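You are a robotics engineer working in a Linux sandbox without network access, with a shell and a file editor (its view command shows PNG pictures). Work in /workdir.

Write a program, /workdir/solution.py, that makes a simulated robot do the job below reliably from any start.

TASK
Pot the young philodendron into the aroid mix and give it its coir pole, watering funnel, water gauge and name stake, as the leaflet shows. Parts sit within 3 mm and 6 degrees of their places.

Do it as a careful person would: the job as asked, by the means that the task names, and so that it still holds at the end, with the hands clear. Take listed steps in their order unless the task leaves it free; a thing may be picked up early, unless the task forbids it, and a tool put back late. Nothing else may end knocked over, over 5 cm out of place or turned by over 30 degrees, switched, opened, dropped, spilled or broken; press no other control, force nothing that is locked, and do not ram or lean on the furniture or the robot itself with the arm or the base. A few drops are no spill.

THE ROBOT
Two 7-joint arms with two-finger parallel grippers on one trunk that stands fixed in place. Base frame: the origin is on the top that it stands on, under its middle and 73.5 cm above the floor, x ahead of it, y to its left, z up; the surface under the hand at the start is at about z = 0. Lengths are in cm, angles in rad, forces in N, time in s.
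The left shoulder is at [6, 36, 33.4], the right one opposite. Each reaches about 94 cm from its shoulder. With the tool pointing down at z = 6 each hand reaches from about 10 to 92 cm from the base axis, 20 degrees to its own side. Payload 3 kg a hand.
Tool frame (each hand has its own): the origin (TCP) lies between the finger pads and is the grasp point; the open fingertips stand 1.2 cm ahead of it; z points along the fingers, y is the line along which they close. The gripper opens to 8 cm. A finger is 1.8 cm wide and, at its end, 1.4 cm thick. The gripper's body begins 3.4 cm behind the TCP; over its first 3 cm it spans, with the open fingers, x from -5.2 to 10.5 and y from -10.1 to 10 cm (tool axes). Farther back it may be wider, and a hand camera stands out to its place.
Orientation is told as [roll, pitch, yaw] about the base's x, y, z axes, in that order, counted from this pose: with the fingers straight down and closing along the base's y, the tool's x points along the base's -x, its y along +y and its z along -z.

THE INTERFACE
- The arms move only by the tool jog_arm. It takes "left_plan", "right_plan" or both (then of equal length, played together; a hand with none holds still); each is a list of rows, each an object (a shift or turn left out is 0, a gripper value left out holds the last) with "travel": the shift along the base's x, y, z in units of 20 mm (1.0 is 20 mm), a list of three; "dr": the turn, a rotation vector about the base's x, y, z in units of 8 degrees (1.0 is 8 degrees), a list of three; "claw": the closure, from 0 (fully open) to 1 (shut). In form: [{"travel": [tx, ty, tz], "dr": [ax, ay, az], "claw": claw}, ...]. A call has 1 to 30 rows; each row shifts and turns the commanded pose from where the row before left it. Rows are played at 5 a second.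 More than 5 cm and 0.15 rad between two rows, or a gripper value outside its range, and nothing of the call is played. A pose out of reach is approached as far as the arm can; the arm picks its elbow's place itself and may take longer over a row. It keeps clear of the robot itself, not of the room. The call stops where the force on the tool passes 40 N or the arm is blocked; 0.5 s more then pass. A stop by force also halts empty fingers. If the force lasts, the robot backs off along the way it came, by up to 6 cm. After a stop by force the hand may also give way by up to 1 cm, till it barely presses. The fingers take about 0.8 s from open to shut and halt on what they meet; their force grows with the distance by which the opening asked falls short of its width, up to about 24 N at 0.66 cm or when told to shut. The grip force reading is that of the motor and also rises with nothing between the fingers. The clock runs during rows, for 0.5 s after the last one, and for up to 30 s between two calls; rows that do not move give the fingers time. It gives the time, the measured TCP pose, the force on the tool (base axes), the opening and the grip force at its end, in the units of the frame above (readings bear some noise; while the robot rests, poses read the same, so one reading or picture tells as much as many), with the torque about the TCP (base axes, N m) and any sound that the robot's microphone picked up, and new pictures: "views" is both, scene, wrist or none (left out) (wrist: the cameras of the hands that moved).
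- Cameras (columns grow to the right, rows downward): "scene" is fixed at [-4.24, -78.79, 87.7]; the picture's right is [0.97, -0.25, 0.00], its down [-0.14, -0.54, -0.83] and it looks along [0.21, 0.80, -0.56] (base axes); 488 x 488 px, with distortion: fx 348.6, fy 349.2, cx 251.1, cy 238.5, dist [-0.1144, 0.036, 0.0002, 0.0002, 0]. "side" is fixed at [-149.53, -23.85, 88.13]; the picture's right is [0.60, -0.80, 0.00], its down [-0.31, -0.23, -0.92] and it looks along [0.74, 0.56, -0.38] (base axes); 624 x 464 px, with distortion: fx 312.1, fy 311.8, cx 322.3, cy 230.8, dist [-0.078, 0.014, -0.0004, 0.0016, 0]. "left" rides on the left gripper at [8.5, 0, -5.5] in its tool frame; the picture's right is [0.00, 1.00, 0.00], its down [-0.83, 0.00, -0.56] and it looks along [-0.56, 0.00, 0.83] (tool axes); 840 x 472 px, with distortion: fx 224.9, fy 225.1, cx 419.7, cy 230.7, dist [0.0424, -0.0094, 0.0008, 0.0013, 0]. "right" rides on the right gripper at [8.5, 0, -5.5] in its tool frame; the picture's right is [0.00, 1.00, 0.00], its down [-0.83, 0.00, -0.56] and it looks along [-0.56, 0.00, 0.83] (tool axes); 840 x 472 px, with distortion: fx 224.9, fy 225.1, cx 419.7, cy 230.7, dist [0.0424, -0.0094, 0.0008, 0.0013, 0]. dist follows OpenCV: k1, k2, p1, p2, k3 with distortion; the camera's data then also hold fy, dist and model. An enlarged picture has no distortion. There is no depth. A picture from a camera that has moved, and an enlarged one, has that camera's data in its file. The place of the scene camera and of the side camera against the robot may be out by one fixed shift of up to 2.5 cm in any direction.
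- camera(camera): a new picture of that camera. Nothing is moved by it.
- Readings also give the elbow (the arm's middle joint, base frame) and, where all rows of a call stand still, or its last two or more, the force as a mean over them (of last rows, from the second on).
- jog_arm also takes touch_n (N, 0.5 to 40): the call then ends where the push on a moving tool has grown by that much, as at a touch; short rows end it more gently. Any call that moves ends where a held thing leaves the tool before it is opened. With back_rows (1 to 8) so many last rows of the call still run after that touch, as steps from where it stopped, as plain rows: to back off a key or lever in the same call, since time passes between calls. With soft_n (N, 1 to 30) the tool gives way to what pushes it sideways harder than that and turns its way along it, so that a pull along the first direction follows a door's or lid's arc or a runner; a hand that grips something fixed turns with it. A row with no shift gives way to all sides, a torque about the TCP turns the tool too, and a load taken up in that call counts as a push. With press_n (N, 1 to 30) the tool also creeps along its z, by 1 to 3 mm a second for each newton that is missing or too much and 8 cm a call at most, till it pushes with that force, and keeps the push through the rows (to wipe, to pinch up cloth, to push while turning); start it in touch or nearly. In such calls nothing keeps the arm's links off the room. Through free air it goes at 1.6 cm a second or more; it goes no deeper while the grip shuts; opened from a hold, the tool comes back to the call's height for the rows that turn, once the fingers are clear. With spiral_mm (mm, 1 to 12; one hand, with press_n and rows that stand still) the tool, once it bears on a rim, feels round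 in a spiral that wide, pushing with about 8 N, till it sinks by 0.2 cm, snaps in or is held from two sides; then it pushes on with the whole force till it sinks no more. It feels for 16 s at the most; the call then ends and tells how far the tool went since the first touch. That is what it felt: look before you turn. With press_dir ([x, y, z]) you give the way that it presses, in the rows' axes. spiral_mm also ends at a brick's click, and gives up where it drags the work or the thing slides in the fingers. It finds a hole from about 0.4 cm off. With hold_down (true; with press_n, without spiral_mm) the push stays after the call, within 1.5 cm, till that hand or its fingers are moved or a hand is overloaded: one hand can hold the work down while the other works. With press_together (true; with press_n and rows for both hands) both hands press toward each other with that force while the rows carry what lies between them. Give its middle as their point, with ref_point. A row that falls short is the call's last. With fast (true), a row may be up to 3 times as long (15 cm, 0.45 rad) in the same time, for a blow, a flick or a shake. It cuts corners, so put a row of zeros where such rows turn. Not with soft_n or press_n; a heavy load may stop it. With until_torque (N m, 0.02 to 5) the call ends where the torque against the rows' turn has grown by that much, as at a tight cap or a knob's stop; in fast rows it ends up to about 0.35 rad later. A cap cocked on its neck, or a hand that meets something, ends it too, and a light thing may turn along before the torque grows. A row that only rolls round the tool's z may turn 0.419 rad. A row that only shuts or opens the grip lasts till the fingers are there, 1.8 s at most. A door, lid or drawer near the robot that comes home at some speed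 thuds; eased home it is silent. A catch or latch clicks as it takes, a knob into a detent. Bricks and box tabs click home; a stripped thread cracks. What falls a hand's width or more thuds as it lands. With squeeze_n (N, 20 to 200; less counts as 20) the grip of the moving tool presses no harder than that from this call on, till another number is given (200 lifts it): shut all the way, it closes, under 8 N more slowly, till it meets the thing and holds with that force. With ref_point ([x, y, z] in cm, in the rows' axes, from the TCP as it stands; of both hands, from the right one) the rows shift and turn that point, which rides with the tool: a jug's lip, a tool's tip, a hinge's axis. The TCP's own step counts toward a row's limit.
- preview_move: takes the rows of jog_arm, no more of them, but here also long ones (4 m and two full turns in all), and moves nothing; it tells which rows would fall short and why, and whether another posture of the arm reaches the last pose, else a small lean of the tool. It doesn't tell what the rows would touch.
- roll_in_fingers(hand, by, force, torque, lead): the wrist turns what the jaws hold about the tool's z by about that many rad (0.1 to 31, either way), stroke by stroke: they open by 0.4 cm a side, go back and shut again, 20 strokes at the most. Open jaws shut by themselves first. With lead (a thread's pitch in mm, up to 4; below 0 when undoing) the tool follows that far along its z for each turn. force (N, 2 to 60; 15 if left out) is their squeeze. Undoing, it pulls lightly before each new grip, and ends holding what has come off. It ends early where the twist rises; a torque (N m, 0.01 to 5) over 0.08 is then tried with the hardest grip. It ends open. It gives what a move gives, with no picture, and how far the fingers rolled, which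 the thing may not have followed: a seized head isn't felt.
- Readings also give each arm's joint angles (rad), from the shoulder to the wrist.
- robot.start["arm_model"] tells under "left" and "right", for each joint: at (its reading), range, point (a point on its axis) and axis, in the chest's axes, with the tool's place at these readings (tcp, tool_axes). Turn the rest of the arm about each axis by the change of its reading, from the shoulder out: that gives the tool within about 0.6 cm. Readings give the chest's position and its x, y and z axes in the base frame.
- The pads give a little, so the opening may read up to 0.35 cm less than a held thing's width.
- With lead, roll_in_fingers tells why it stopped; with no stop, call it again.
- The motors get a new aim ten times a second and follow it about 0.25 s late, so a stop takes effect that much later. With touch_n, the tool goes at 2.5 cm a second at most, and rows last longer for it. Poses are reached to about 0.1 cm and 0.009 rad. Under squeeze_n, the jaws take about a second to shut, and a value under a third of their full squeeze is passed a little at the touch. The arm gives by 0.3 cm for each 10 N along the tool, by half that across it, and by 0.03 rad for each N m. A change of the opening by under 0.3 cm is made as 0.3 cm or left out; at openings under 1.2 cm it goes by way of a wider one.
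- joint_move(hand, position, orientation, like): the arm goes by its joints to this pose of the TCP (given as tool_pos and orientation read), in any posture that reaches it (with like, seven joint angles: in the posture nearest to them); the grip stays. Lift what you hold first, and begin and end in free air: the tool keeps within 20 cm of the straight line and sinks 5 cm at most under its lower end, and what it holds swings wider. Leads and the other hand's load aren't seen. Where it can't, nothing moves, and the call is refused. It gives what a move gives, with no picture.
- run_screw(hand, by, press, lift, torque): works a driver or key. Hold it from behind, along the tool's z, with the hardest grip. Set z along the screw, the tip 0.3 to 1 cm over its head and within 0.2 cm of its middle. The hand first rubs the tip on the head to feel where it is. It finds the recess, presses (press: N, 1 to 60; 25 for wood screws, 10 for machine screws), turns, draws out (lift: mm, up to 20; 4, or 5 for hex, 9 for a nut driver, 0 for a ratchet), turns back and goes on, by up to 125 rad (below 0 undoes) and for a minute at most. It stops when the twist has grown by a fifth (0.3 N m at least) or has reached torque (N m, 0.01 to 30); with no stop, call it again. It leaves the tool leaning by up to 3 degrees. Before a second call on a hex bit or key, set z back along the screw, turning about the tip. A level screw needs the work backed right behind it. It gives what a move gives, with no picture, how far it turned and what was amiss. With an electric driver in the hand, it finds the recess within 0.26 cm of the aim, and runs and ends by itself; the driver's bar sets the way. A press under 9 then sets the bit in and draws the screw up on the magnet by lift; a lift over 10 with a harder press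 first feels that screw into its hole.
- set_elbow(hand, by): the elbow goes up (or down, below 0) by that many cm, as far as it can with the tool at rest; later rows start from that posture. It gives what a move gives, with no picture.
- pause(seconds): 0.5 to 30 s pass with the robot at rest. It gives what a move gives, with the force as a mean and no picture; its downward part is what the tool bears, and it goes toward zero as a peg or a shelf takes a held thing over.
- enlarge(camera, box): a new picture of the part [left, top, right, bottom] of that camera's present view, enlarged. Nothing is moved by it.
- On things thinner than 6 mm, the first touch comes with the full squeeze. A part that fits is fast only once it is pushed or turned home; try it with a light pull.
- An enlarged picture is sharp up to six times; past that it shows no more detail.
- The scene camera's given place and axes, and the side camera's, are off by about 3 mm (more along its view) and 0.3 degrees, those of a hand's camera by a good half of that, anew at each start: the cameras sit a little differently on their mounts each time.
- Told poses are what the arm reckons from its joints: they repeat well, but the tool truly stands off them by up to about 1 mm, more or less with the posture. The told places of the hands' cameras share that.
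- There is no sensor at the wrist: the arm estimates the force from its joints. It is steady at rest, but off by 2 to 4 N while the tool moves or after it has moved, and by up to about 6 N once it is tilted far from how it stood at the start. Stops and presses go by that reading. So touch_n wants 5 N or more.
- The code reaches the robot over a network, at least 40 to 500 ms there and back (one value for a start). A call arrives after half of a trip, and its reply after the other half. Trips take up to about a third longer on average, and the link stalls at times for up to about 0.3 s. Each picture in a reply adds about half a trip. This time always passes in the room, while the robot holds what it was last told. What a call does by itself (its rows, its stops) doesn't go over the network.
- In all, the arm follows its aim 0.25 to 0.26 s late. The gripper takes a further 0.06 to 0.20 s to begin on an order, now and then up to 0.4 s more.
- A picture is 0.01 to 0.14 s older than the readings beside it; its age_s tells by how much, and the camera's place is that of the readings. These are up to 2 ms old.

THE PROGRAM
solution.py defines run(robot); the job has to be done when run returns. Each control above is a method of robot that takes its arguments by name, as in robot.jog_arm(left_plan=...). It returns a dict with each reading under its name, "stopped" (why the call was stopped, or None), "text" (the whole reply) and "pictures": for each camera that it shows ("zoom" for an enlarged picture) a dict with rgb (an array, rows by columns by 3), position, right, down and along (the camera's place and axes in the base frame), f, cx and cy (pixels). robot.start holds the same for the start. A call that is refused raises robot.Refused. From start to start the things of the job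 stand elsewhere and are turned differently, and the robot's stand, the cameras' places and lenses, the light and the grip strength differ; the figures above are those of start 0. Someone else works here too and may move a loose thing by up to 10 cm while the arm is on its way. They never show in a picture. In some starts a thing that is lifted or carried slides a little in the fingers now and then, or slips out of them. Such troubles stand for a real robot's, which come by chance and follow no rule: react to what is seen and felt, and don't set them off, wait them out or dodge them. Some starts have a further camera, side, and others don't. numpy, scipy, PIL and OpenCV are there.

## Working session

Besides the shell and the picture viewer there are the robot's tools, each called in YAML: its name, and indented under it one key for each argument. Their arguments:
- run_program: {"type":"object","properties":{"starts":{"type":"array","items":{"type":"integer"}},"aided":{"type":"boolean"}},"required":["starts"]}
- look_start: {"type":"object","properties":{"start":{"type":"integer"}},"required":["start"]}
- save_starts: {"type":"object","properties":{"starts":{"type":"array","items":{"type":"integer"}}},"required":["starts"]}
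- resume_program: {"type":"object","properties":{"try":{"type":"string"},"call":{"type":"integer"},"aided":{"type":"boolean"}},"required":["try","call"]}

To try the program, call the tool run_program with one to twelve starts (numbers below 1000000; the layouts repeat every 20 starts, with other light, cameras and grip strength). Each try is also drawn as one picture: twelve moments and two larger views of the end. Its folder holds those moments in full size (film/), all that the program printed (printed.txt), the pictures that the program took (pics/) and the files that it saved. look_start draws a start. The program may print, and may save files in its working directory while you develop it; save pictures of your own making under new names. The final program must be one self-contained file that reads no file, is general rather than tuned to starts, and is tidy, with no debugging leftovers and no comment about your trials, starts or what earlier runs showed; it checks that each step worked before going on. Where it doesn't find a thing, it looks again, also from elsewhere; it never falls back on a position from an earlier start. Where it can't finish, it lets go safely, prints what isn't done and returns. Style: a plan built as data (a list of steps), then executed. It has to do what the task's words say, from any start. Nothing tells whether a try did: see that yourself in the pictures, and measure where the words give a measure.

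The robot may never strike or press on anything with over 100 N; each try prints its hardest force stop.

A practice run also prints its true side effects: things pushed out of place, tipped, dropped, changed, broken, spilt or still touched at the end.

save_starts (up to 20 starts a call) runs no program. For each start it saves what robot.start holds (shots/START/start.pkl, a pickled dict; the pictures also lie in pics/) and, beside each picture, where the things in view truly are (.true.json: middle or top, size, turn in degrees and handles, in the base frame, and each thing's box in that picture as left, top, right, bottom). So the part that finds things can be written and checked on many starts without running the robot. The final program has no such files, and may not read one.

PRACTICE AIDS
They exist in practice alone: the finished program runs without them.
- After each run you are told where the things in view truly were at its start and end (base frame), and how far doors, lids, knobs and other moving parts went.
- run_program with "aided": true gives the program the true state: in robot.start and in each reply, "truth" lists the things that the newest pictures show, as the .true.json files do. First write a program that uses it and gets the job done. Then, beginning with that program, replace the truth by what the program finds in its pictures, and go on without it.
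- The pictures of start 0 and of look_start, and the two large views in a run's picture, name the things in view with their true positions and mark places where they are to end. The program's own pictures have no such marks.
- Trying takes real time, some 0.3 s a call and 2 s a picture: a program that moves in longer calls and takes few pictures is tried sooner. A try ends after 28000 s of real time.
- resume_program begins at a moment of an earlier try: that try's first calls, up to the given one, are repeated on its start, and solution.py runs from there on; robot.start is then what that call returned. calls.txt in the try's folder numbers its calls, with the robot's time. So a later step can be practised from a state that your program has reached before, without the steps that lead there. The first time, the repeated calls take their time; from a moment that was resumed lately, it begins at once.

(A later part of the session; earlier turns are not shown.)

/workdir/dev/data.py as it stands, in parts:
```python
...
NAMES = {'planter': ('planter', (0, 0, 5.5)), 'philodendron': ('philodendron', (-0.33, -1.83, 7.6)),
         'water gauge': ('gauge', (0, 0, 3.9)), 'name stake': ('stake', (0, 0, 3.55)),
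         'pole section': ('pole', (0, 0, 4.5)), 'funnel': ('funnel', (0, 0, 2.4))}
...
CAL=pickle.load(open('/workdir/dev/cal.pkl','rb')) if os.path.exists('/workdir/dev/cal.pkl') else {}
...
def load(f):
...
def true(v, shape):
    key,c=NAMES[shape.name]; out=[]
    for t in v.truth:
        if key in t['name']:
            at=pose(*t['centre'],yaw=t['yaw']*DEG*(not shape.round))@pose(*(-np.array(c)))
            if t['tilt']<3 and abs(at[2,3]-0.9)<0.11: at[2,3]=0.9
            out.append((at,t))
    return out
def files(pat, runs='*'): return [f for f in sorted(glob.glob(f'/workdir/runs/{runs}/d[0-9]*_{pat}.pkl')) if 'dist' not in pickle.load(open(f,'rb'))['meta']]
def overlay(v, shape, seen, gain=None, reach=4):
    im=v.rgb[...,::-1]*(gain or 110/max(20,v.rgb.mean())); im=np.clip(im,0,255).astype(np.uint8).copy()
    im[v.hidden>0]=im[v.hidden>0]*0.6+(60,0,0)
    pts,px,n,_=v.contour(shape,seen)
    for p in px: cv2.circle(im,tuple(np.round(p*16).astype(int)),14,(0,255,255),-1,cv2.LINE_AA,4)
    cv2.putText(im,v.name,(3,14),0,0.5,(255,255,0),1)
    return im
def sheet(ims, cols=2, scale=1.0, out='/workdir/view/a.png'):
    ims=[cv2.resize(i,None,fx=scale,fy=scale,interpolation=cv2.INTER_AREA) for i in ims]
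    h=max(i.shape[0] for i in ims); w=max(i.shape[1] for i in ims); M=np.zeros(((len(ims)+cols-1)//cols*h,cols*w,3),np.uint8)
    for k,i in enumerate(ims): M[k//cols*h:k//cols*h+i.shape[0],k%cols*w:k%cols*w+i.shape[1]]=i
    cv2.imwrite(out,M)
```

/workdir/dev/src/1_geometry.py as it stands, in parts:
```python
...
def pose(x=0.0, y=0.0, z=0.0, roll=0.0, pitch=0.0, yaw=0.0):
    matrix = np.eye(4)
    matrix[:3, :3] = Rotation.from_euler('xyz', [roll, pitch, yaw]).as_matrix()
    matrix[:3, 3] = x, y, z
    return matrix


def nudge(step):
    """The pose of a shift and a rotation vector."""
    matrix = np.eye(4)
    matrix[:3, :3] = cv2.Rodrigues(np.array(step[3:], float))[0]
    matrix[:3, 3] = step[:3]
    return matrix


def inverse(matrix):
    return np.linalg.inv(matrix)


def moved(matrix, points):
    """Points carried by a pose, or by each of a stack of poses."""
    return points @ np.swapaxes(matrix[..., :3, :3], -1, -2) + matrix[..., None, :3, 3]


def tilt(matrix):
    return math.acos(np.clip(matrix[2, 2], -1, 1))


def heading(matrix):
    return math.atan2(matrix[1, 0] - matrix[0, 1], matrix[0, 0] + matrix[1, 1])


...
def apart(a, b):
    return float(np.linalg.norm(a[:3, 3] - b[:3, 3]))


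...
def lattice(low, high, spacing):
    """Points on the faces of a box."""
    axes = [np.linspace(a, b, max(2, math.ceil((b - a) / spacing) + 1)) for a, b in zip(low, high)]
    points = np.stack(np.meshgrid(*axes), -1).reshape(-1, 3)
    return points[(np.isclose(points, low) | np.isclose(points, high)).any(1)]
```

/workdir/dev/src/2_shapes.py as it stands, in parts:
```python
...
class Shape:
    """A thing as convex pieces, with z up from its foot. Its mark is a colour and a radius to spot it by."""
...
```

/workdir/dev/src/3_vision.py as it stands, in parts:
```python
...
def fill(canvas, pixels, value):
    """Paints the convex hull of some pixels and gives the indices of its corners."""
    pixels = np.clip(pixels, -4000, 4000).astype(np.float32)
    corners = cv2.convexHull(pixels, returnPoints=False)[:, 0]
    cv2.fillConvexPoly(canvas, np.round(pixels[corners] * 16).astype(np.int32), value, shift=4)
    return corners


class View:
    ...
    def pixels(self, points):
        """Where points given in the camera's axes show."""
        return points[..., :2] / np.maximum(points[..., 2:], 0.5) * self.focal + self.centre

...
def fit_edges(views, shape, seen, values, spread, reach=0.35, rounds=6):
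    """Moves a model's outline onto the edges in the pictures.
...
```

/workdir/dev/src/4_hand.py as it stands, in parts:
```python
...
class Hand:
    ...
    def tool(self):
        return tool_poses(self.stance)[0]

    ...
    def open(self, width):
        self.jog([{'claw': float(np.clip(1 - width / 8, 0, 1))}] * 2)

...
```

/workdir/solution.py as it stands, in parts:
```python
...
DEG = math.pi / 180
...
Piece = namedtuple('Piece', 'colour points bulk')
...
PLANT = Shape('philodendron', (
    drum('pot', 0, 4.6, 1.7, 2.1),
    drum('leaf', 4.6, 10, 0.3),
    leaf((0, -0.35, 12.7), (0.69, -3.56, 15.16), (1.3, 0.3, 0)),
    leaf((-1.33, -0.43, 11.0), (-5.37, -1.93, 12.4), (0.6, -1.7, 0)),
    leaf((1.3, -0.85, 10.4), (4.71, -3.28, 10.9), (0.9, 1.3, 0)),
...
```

View /workdir/view/a.png

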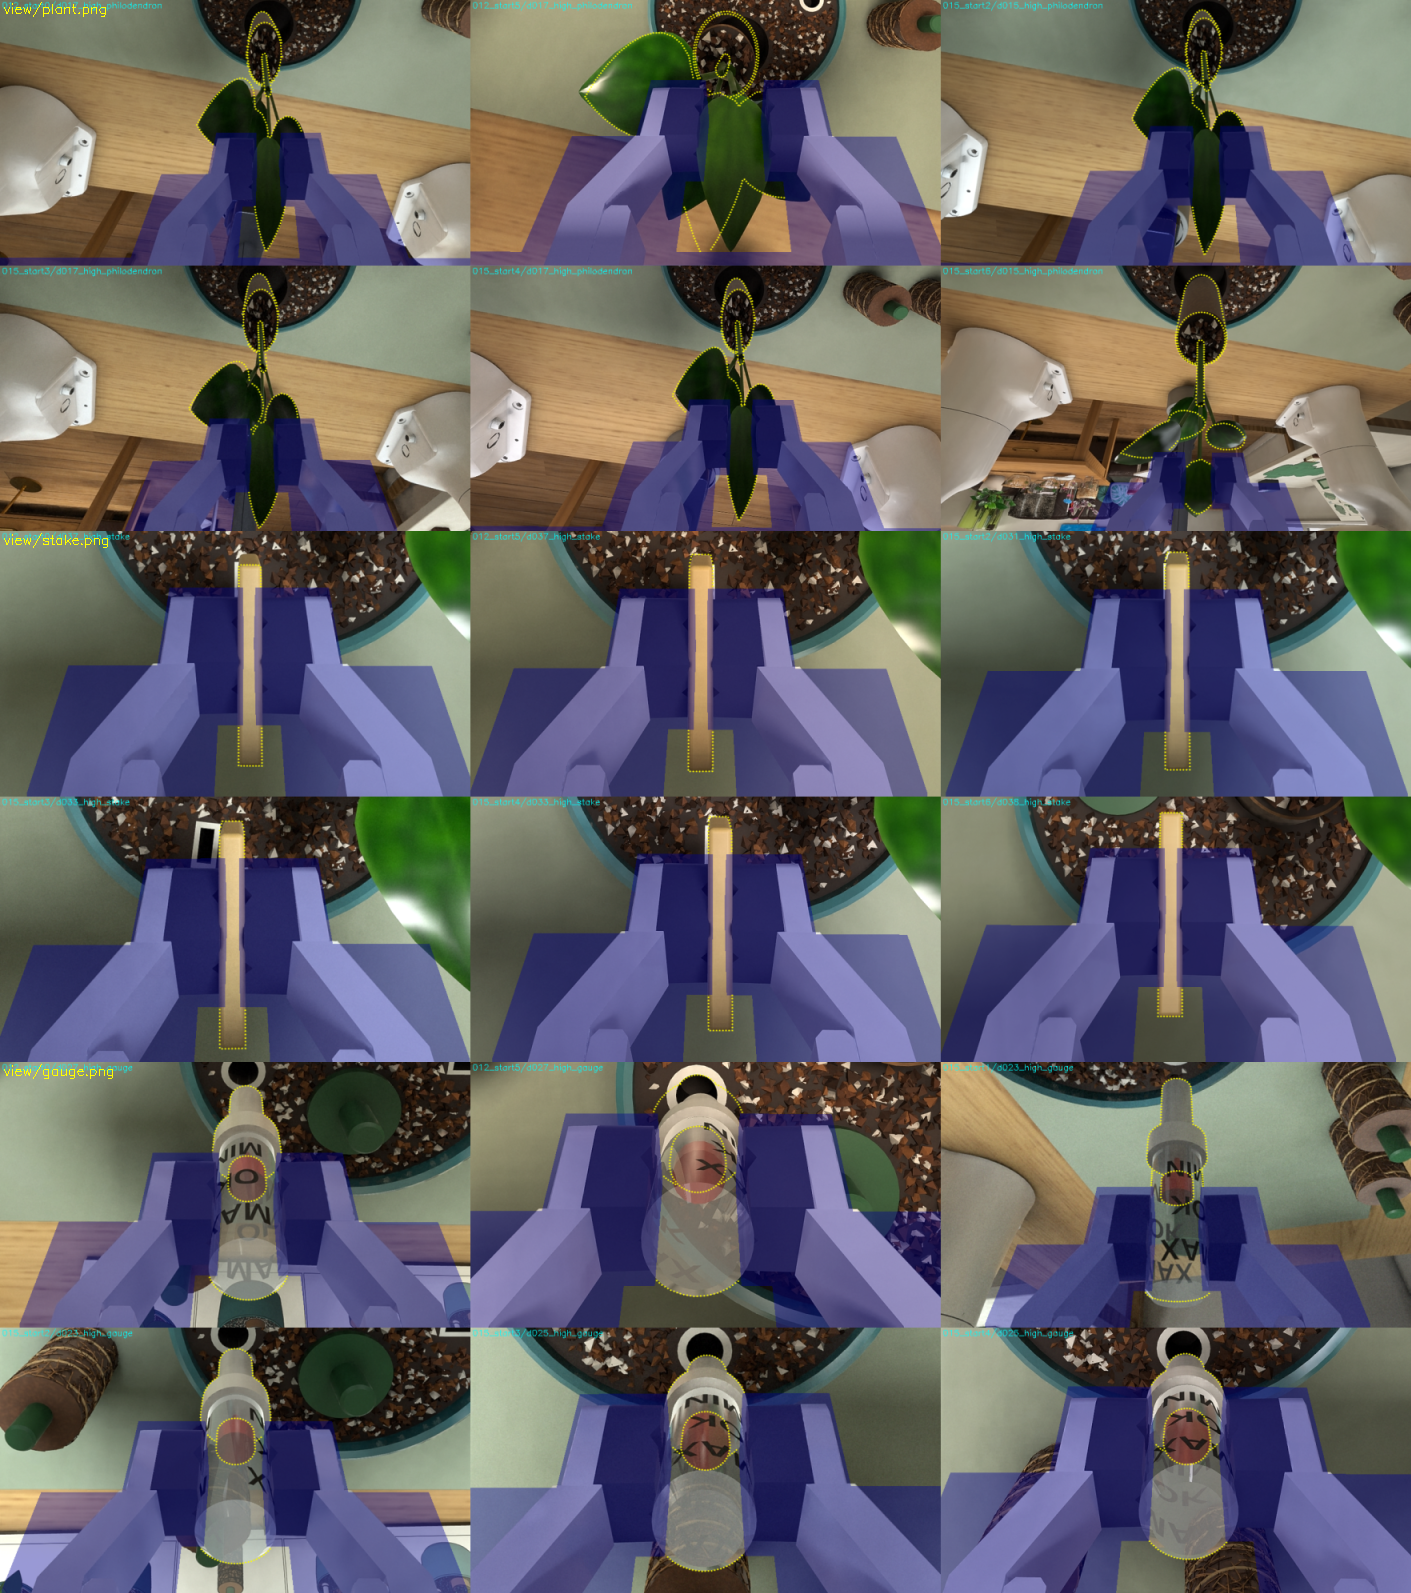

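```bash
cd /workdir/dev; grep -h -i "slid\|MOVED" ../runs/01[25]*/printed.txt | cut -c1-140; cat > t_hand2.py <<'E'
exec(open('/workdir/dev/data.py').read())
S=PLANT; ims=[]
for f in files('high_philodendron')+files('near_philodendron'):
    if (f.split('/')[-2],'left') not in CAL: continue
    v=load(f); at,t=true(v,S)[0]
    if apart(at,v.tool)>16: continue
    a=load(files('around_philodendron',v.run)[-1]); L0=inverse(a.tool)@true(a,S)[0][0]
    def seen(x,v): 
        c=pose(0.25,-1.5,13.7)@pose(yaw=x[7])
        return inverse(v.hand.mount@v.hand.correction)@nudge(x[:6])@L0@c@np.diag([x[6],1,1,1])@inverse(c)
    fit=max((fit_edges([v],S,seen,[0,0,0,0,p,0,v.width/2.4,0],(.3,.2,.3,.1,.15,.15,.1,float(sys.argv[1])),.6,8) for p in (0,-.12,.12)),key=lambda f:f.support); x=fit.values
    L=nudge(x[:6])@L0; W=v.tool@L; c=moved(W,np.array([NAMES[S.name][1]]))[0]
    print(v.name[:22],'w',v.width,'true tilt',t['tilt'],'yaw',t['yaw'],'| fit %.1f %.1f'%(tilt(W)/DEG,heading(W)/DEG),(v.tool[:3,:3].T@(c-t['centre'])).round(2),'s %.2f'%fit.support,x[:3].round(2),(x[3:6]/DEG).round(1),x[6].round(2),round(x[7]/DEG,1))
    ims.append(overlay(v,S,seen(x,v)))
sheet(ims[:6],3,.7)
E
python t_hand2.py 0.001; python t_hand2.py 0.2 | head -7
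```

```text
   SLID gripped [ 0.3 -0.1  0. ] tool [ 0.08 -0.3   0.02] tilt 3 w 1.81
   SLID lifted [ 0.03  0.04 -0.05] tool [-0.05 -0.03  0.04] tilt 2 w 1.22
   PLANTER MOVED {'name': 'glazed planter', 'centre': [34.9, 3.5, 6.4], 'size': [15.0, 15.0, 11.0], 'yaw': -90.0, 'tilt': 0, 'foot_top_z': [
   SLID lifted [-0.13  0.   -0.05] tool [-0.03  0.13  0.04] tilt 0 w 0.41
   SLID gripped [ 0.1  -0.13 -0.  ] tool [-0.03 -0.16 -0.02] tilt 2 w 1.82
   SLID lifted [ 0.18 -0.11  0.05] tool [-0.05 -0.18 -0.12] tilt 3 w 1.31
   SLID high [-0.49  0.7  -0.02] tool [-0.26 -0.79 -0.2 ] tilt 9 w 1.92
   SLID lifted [-0.15 -0.01 -0.06] tool [-0.03  0.15  0.05] tilt 1 w 0.42
   MOVED [ 40.1 -20.5   0.9] {'name': 'watering funnel', 'centre': [37.8, -10.9, 3.3], 'size': [5.2, 5.2, 4.8], 'yaw': 174.0, 'tilt': 0, 'fo
   PLANTER MOVED {'name': 'glazed planter', 'centre': [35.3, -11.4, 6.4], 'size': [15.0, 15.0, 11.0], 'yaw': -93.0, 'tilt': 0, 'foot_top_z':
   PLANTER MOVED {'name': 'glazed planter', 'centre': [35.3, -11.4, 6.4], 'size': [15.0, 15.0, 11.0], 'yaw': -93.0, 'tilt': 0, 'foot_top_z':
   SLID [-0.12  0.29 -0.03] z 0.00 tilt 0 dyaw -5 w 1.2
   MOVED at 5.5 [37.3 20.8  0.9] [42.7, 24.6, 8.5]
   PLANTER MOVED {'name': 'glazed planter', 'centre': [30.4, 3.4, 6.4], 'size': [15.0, 15.0, 11.0], 'yaw': -97.0, 'tilt': 0, 'foot_top_z': [
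   PLANTER MOVED {'name': 'glazed planter', 'centre': [30.4, 3.4, 6.4], 'size': [15.0, 15.0, 11.0], 'yaw': -97.0, 'tilt': 0, 'foot_top_z': [
   PLANTER MOVED {'name': 'glazed planter', 'centre': [30.4, 3.4, 6.4], 'size': [15.0, 15.0, 11.0], 'yaw': -97.0, 'tilt': 0, 'foot_top_z': [
   PLANTER MOVED {'name': 'glazed planter', 'centre': [30.4, 3.4, 6.4], 'size': [15.0, 15.0, 11.0], 'yaw': -97.0, 'tilt': 0, 'foot_top_z': [
   PLANTER MOVED {'name': 'glazed planter', 'centre': [30.4, 3.4, 6.4], 'size': [15.0, 15.0, 11.0], 'yaw': -97.0, 'tilt': 0, 'foot_top_z': [
   MOVED at 5.5 [46.7 15.7  0.9] [39.7, 11.5, 8.5]
   SLID [-0.26  0.17 -0.08] z 0.04 tilt 0 dyaw -6 w 1.08
   SLID [ 0.03 -0.21  0.01] z -0.03 tilt 2 dyaw -1 w 1.73
   PLANTER MOVED {'name': 'glazed planter', 'centre': [29.7, 3.5, 6.4], 'size': [15.0, 15.0, 11.0], 'yaw': -93.0, 'tilt': 0, 'foot_top_z': [
   SLID [-0.2   0.07 -0.04] z -0.02 tilt 2 dyaw 0 w 4.11
   PLANTER MOVED {'name': 'glazed planter', 'centre': [29.7, 3.5, 6.4], 'size': [15.0, 15.0, 11.0], 'yaw': -93.0, 'tilt': 0, 'foot_top_z': [
012_start0/d017_high_p w 1.18 true tilt 1 yaw -96.0 | fit 12.4 -92.1 [0.88 0.1  0.19] s 0.28 [-0.39  0.1  -0.02] [ 1.1 12.1  2.2] 0.52 -0.0
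012_start5/d017_high_p w 1.92 true tilt 9 yaw -96.0 | fit 1.2 -91.5 [0.38 0.88 0.11] s 0.36 [ 0.16  0.09 -0.07] [ 0.4 -0.4  2. ] 0.82 -0.0
015_start2/d015_high_p w 1.2 true tilt 0 yaw -95.0 | fit 4.0 -83.2 [ 0.92  0.22 -0.05] s 0.31 [ 0.61  0.05 -0.16] [-0.1  3.  -7.4] 0.56 0.0
015_start3/d017_high_p w 1.19 true tilt 0 yaw -95.0 | fit 1.9 -86.5 [-0.31 -0.11  0.14] s 0.32 [-0.16  0.06  0.04] [ 1.9 -1.3 -3.3] 0.49 0.0
015_start4/d017_high_p w 1.08 true tilt 0 yaw -96.0 | fit 2.2 -86.7 [-0.31 -0.12 -0.03] s 0.32 [-0.21  0.08 -0.05] [ 2.2 -1.7 -3.1] 0.45 -0.0
015_start6/d015_high_p w 1.73 true tilt 2 yaw -91.0 | fit 0.7 -89.4 [-0.13  0.31  0.21] s 0.42 [-0.08  0.02  0.17] [ 0.1  0.2 -0.6] 0.75 0.0
015_start7/d015_high_p w 1.19 true tilt 1 yaw -95.0 | fit 6.7 -92.1 [-0.57 -0.23 -0.23] s 0.31 [-0.09  0.15 -0.01] [ 3.2 -5.2  2.8] 0.44 -0.0
012_start0/d018_near_p w 1.18 true tilt 1 yaw -96.0 | fit 1.4 -89.8 [-0.06  0.18  0.07] s 0.29 [-0.11  0.08 -0.03] [ 0.8  0.7 -0.3] 0.49 -0.0
012_start5/d018_near_p w 1.89 true tilt 9 yaw -96.0 | fit 6.5 -95.1 [ 0.3   0.5  -0.17] s 0.33 [ 0.26  0.11 -0.13] [ 0.9 -4.1  7.3] 0.77 0.0
015_start2/d016_near_p w 1.18 true tilt 0 yaw -95.0 | fit 8.4 -87.1 [0.86 0.06 0.05] s 0.30 [ 0.03  0.09 -0.15] [ 0.6  8.1 -2.6] 0.49 0.0
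015_start3/d018_near_p w 1.19 true tilt 0 yaw -96.0 | fit 2.2 -86.9 [-0.32 -0.1   0.09] s 0.34 [-0.14  0.06  0.01] [ 1.7 -1.4 -3.3] 0.48 0.0
015_start4/d018_near_p w 1.08 true tilt 1 yaw -96.0 | fit 8.5 -90.6 [-0.82 -0.08 -0.21] s 0.30 [-0.12  0.15  0.02] [ 2.3 -7.9  0.9] 0.44 -0.0
015_start6/d016_near_p w 1.68 true tilt 2 yaw -91.0 | fit 0.7 -88.7 [-0.11  0.32  0.19] s 0.44 [-0.1  -0.02  0.17] [-0.8  0.2 -1. ] 0.73 0.0
015_start7/d016_near_p w 1.19 true tilt 0 yaw -94.0 | fit 6.4 -83.0 [0.84 0.16 0.1 ] s 0.30 [ 0.17  0.03 -0.13] [ 0.9  6.5 -6.7] 0.52 0.0
012_start0/d017_high_p w 1.18 true tilt 1 yaw -96.0 | fit 2.6 -98.1 [-0.09 -0.02  0.07] s 0.29 [-0.22  0.11 -0.04] [0.8 0.5 8.2] 0.46 10.6
012_start5/d017_high_p w 1.92 true tilt 9 yaw -96.0 | fit 1.0 -90.7 [0.03 0.87 0.35] s 0.32 [-0.28  0.03  0.09] [0.5 0.8 1.2] 0.85 7.6
015_start2/d015_high_p w 1.2 true tilt 0 yaw -95.0 | fit 3.0 -93.1 [-0.25 -0.2   0.16] s 0.41 [-0.51  0.03  0.1 ] [1.1 1.4 3.2] 0.5 11.9
015_start3/d017_high_p w 1.19 true tilt 0 yaw -95.0 | fit 2.6 -93.9 [-0.23 -0.18  0.19] s 0.32 [-0.43  0.09  0.09] [2.6 1.  4.2] 0.48 10.0
015_start4/d017_high_p w 1.08 true tilt 0 yaw -96.0 | fit 4.8 -90.4 [-0.36 -0.2  -0.08] s 0.35 [-0.05  0.13 -0.03] [ 2.6 -4.2  0.7] 0.44 0.7
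015_start6/d015_high_p w 1.73 true tilt 2 yaw -91.0 | fit 0.7 -89.6 [-0.13  0.31  0.22] s 0.42 [-0.08  0.03  0.18] [ 0.2  0.2 -0.5] 0.75 0.5
015_start7/d015_high_p w 1.19 true tilt 1 yaw -95.0 | fit 7.8 -94.0 [ 0.94  0.02 -0.  ] s 0.31 [ 0.06  0.08 -0.21] [0.1 7.9 4. ] 0.48 11.9
```

```bash
cd /workdir/dev; cat > t_hand3.py <<'E'
exec(open('/workdir/dev/data.py').read())
S=PLANT; ims=[]; C=np.array(NAMES[S.name][1])
for f in files('high_philodendron')+files('near_philodendron')[::2]:
    if (f.split('/')[-2],'left') not in CAL: continue
    v=load(f); at,t=true(v,S)[0]
    if apart(at,v.tool)>16: continue
    n0=(inverse(at)@v.tool)[:3,1]
    def body(x): return pose(*t['centre'])@nudge([*x[:3],x[3],x[4],0])@pose(yaw=t['yaw']*DEG+x[5])@pose(*-C)
    def seen(x,v): 
        n=pose(pitch=x[7],yaw=x[8])[:3,:3]@n0; A=np.eye(4); A[:3,:3]-=(1-x[6])*np.outer(n,n); A[:3,3]=n*x[9]
        return inverse(v.camera)@body(x)@A
    k=max(.5,t['tilt'])*DEG
    fit=max((fit_edges([v],S,seen,[0,0,0,0,0,0,v.width/2.4,0,0,d],(.05,.05,.05,k,k,.01,.1,.1,.15,.5),.7,9) for d in (-.3,0,.3)),key=lambda f:f.support); x=fit.values
    n=pose(pitch=x[7],yaw=x[8])[:3,:3]@n0
    print(v.name[:22],'w',v.width,'tilt',t['tilt'],t['yaw'],'s %.2f'%fit.support,x[:3].round(2),(x[3:6]/DEG).round(1),'scale %.2f'%x[6],'n',n.round(3),'n0',n0.round(3),'centre %.2f'%(x[9]/(1-x[6])),'tcp %.2f'%((inverse(at)@v.tool)[:3,3]@n))
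    ims.append(overlay(v,S,seen(x,v)))
sheet(ims[:6],2,1)
E
python t_hand3.py
```

```text
012_start0/d017_high_p w 1.18 tilt 1 -96.0 s 0.60 [ 0.01  0.01 -0.05] [0.9 0.3 0. ] scale 0.52 n [ 0.952  0.303 -0.048] n0 [ 0.952  0.307 -0.002] centre -0.83 tcp -0.77
012_start5/d017_high_p w 1.92 tilt 9 -96.0 s 0.39 [0.05 0.   0.01] [5.3 4.5 0.2] scale 0.84 n [0.978 0.165 0.126] n0 [0.952 0.307 0.006] centre 2.62 tcp 2.60
015_start2/d015_high_p w 1.2 tilt 0 -95.0 s 0.58 [ 0.01  0.01 -0.03] [ 0.4 -0.3  0.2] scale 0.51 n [ 0.956  0.288 -0.064] n0 [ 0.959  0.285 -0.003] centre -1.11 tcp -1.07
015_start3/d017_high_p w 1.19 tilt 0 -95.0 s 0.57 [ 0.03  0.02 -0.09] [0.1 0.1 0. ] scale 0.51 n [ 0.951  0.307 -0.044] n0 [0.955 0.295 0.004] centre -0.87 tcp -0.84
015_start4/d017_high_p w 1.08 tilt 0 -96.0 s 0.64 [ 0.04  0.02 -0.05] [ 0.   0.2 -0.2] scale 0.49 n [ 0.952  0.301 -0.051] n0 [0.953 0.304 0.003] centre -0.99 tcp -0.96
015_start6/d015_high_p w 1.73 tilt 2 -91.0 s 0.48 [-0.04 -0.01  0.  ] [ 2.   0.6 -0.1] scale 0.75 n [0.963 0.188 0.196] n0 [0.974 0.226 0.001] centre 2.72 tcp 2.91
015_start7/d015_high_p w 1.19 tilt 1 -95.0 s 0.59 [-0.01  0.   -0.02] [0.8 0.  0.1] scale 0.52 n [ 0.954  0.296 -0.054] n0 [0.956 0.293 0.   ] centre -1.02 tcp -0.91
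012_start0/d018_near_p w 1.18 tilt 1 -96.0 s 0.60 [ 0.    0.01 -0.05] [ 0.6  0.2 -0. ] scale 0.52 n [ 0.951  0.304 -0.052] n0 [ 0.952  0.307 -0.002] centre -0.74 tcp -0.78
015_start2/d016_near_p w 1.18 tilt 0 -95.0 s 0.57 [-0.03 -0.   -0.03] [ 0.1 -0.1  0.1] scale 0.51 n [ 0.953  0.298 -0.046] n0 [0.956 0.293 0.005] centre -0.91 tcp -0.89
015_start4/d018_near_p w 1.08 tilt 1 -96.0 s 0.63 [-0.  0. -0.] [ 0.2  0.4 -0.3] scale 0.49 n [ 0.952  0.301 -0.055] n0 [ 0.953  0.304 -0.008] centre -0.80 tcp -0.87
015_start7/d016_near_p w 1.19 tilt 0 -94.0 s 0.59 [ 0.05  0.02 -0.06] [ 0.1 -0.  -0.1] scale 0.52 n [ 0.955  0.288 -0.07 ] n0 [ 0.959  0.284 -0.001] centre -1.05 tcp -1.10
```

```bash
cd /workdir/dev; cat > t_pad.py <<'E'
exec(open('/workdir/dev/data.py').read())
def pads(width):
    face=np.array([(0.839,0,1.088),(0.839,0.945,1.088),(0.839,0.948,-0.421),(0.839,0,-0.421)])+(0,width/2,0)
    return Shape('pads',tuple(Piece('pad',face*(1,s,1),None) for s in (-1,1)))
E=[]
for (run,side),c in CAL.items():
    for f in files('around_*',run)+files('over_*',run)[:0]:
        v=load(f)
        if v.side!=side: continue
        h=v.hand; v.hidden[:]=0
        for s in (-1,1): fill(v.hidden,v.pixels(moved(inverse(h.mount),lattice((.8,s*v.width/2-.4,-1),(.9,s*v.width/2+.4,1.6),99))),1)
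        fit=fit_edges([v],pads(v.width),lambda x,v: inverse(h.mount@nudge(x)),np.zeros(6),[.17]*3+[.003]*3,.6,7)
        d=nudge(fit.values)@inverse(h.correction)
        e=[moved(d,np.array([[0,0,z]]))[0]-(0,0,z) for z in (9,20)]
        E.append(np.r_[v.width,fit.support,e[0],e[1]])
E=np.array(E)
for w in sorted(set(E[:,0].round(0))):
    X=E[E[:,0].round(0)==w]; print(w,len(X),np.median(X,0)[1:].round(3),np.percentile(abs(X-np.median(X,0)),80,axis=0)[1:].round(3),abs(X[:,2:]).max(0).round(2),X[:,1].min().round(2))
E
python t_pad.py; python - <<'E'
import pickle
d=pickle.load(open('/workdir/shots/0/start.pkl','rb')) if __import__('os').path.exists('/workdir/shots/0/start.pkl') else None
print(d['arm_model']['left']['range'],d['arm_model']['right']['range']); print({k:v for k,v in d['pictures']['left'].items() if k!='rgb'})
E
cat t_plan.py
```

```text
2.0 6 [ 0.85   0.005 -0.002 -0.002 -0.012 -0.017 -0.002] [0.036 0.005 0.007 0.019 0.031 0.026 0.019] [0.01 0.01 0.02 0.03 0.04 0.02] 0.81
3.0 1 [ 0.841 -0.005 -0.005 -0.009  0.003  0.002 -0.009] [0. 0. 0. 0. 0. 0. 0.] [0.   0.   0.01 0.   0.   0.01] 0.84
4.0 18 [ 0.772  0.002  0.001  0.004 -0.006 -0.009  0.004] [0.117 0.014 0.01  0.038 0.044 0.021 0.038] [0.12 0.01 0.39 0.14 0.04 0.39] 0.0
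7.0 37 [ 0.766 -0.001 -0.001  0.007  0.002 -0.001  0.007] [0.766 0.038 0.181 0.021 0.029 0.182 0.021] [0.09 0.23 0.28 0.08 0.23 0.28] 0.0
8.0 3 [ 0.791 -0.011 -0.005  0.021 -0.006  0.037  0.021] [0.009 0.004 0.004 0.007 0.011 0.032 0.007] [0.01 0.01 0.03 0.02 0.04 0.03] 0.78
[[-2.86234, 2.86234], [-1.72788, 1.72788], [-2.86234, 2.86234], [0.10472, 3.03687], [-2.86234, 2.86234], [-0.57596, 3.12414], [-3.64774, 2.07694]] [[-2.86234, 2.86234], [-1.72788, 1.72788], [-2.86234, 2.86234], [0.10472, 3.03687], [-2.86234, 2.86234], [-0.57596, 3.12414], [-3.64774, 2.07694]]
{'position': array([47.38, 18.94, 34.41]), 'right': array([-2.e-03,  1.e+00,  4.e-04]), 'down': array([0.8259, 0.0014, 0.5639]), 'along': array([ 0.5639,  0.0015, -0.8259]), 'f': 224.9, 'cx': 419.7, 'cy': 230.7, 'fy': 225.1, 'dist': array([ 0.0424, -0.0094,  0.0008,  0.0013,  0.    ]), 'model': 'radial', 'age_s': 0.045}
import pickle, json, time, sys, numpy as np
exec(open('/workdir/solution.py').read())
np.set_printoptions(precision=1, suppress=True, linewidth=160)
class Fake:
    class Refused(Exception): pass
for s in map(int, sys.argv[1:]):
    f=Fake(); f.start=pickle.load(open(f'/workdir/shots/{s}/start.pkl','rb'))
    import glob
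    T=[]
    for g in glob.glob(f'/workdir/shots/{s}/pics/*true.json'):
        for t in json.load(open(g))['things']:
            if not any(u['centre']==t['centre'] for u in T): T.append(t)
    f.start['truth']=T
    if not any("planter" in t["name"] for t in T): continue
    r=Spy(f); job=Job(r); b=job.bench
    b.planter=Thing(PLANTER, r.true(PLANTER)[0][0]); b.middle=b.planter.at[:2,3].copy(); job.refresh()
    out=f'{s:2d} '; t0=time.time()
    for step in PLAN:
        seat=b.planter.at@step.seat
        c=[t for t in b.loose if t.shape is step.shape]
        if c:
            th=min(c,key=lambda t:apart(t.at,seat)); h=job.hands[step.hand]
            g=b.grasp(h,th,seat)
            if g is None: out+=' NONE |'
            else:
                ga=[b.clearance(*h.balls(x[None],w)[:2],th)[0] for x,w in ((g.pick,g.grip.opening),(g.place,g.grip.release))]
                out+=' p%d %d>%d c%.1f,%.1f |'%(round(g.pick[4]/DEG),round(g.pick[5]/DEG),round(g.place[5]/DEG),*np.minimum(ga,9))
            b.loose.remove(th)
        else: out+=' - |'
        b.fitted.append(Thing(step.shape,seat))
    print(out,'%.0fs'%(time.time()-t0))
```

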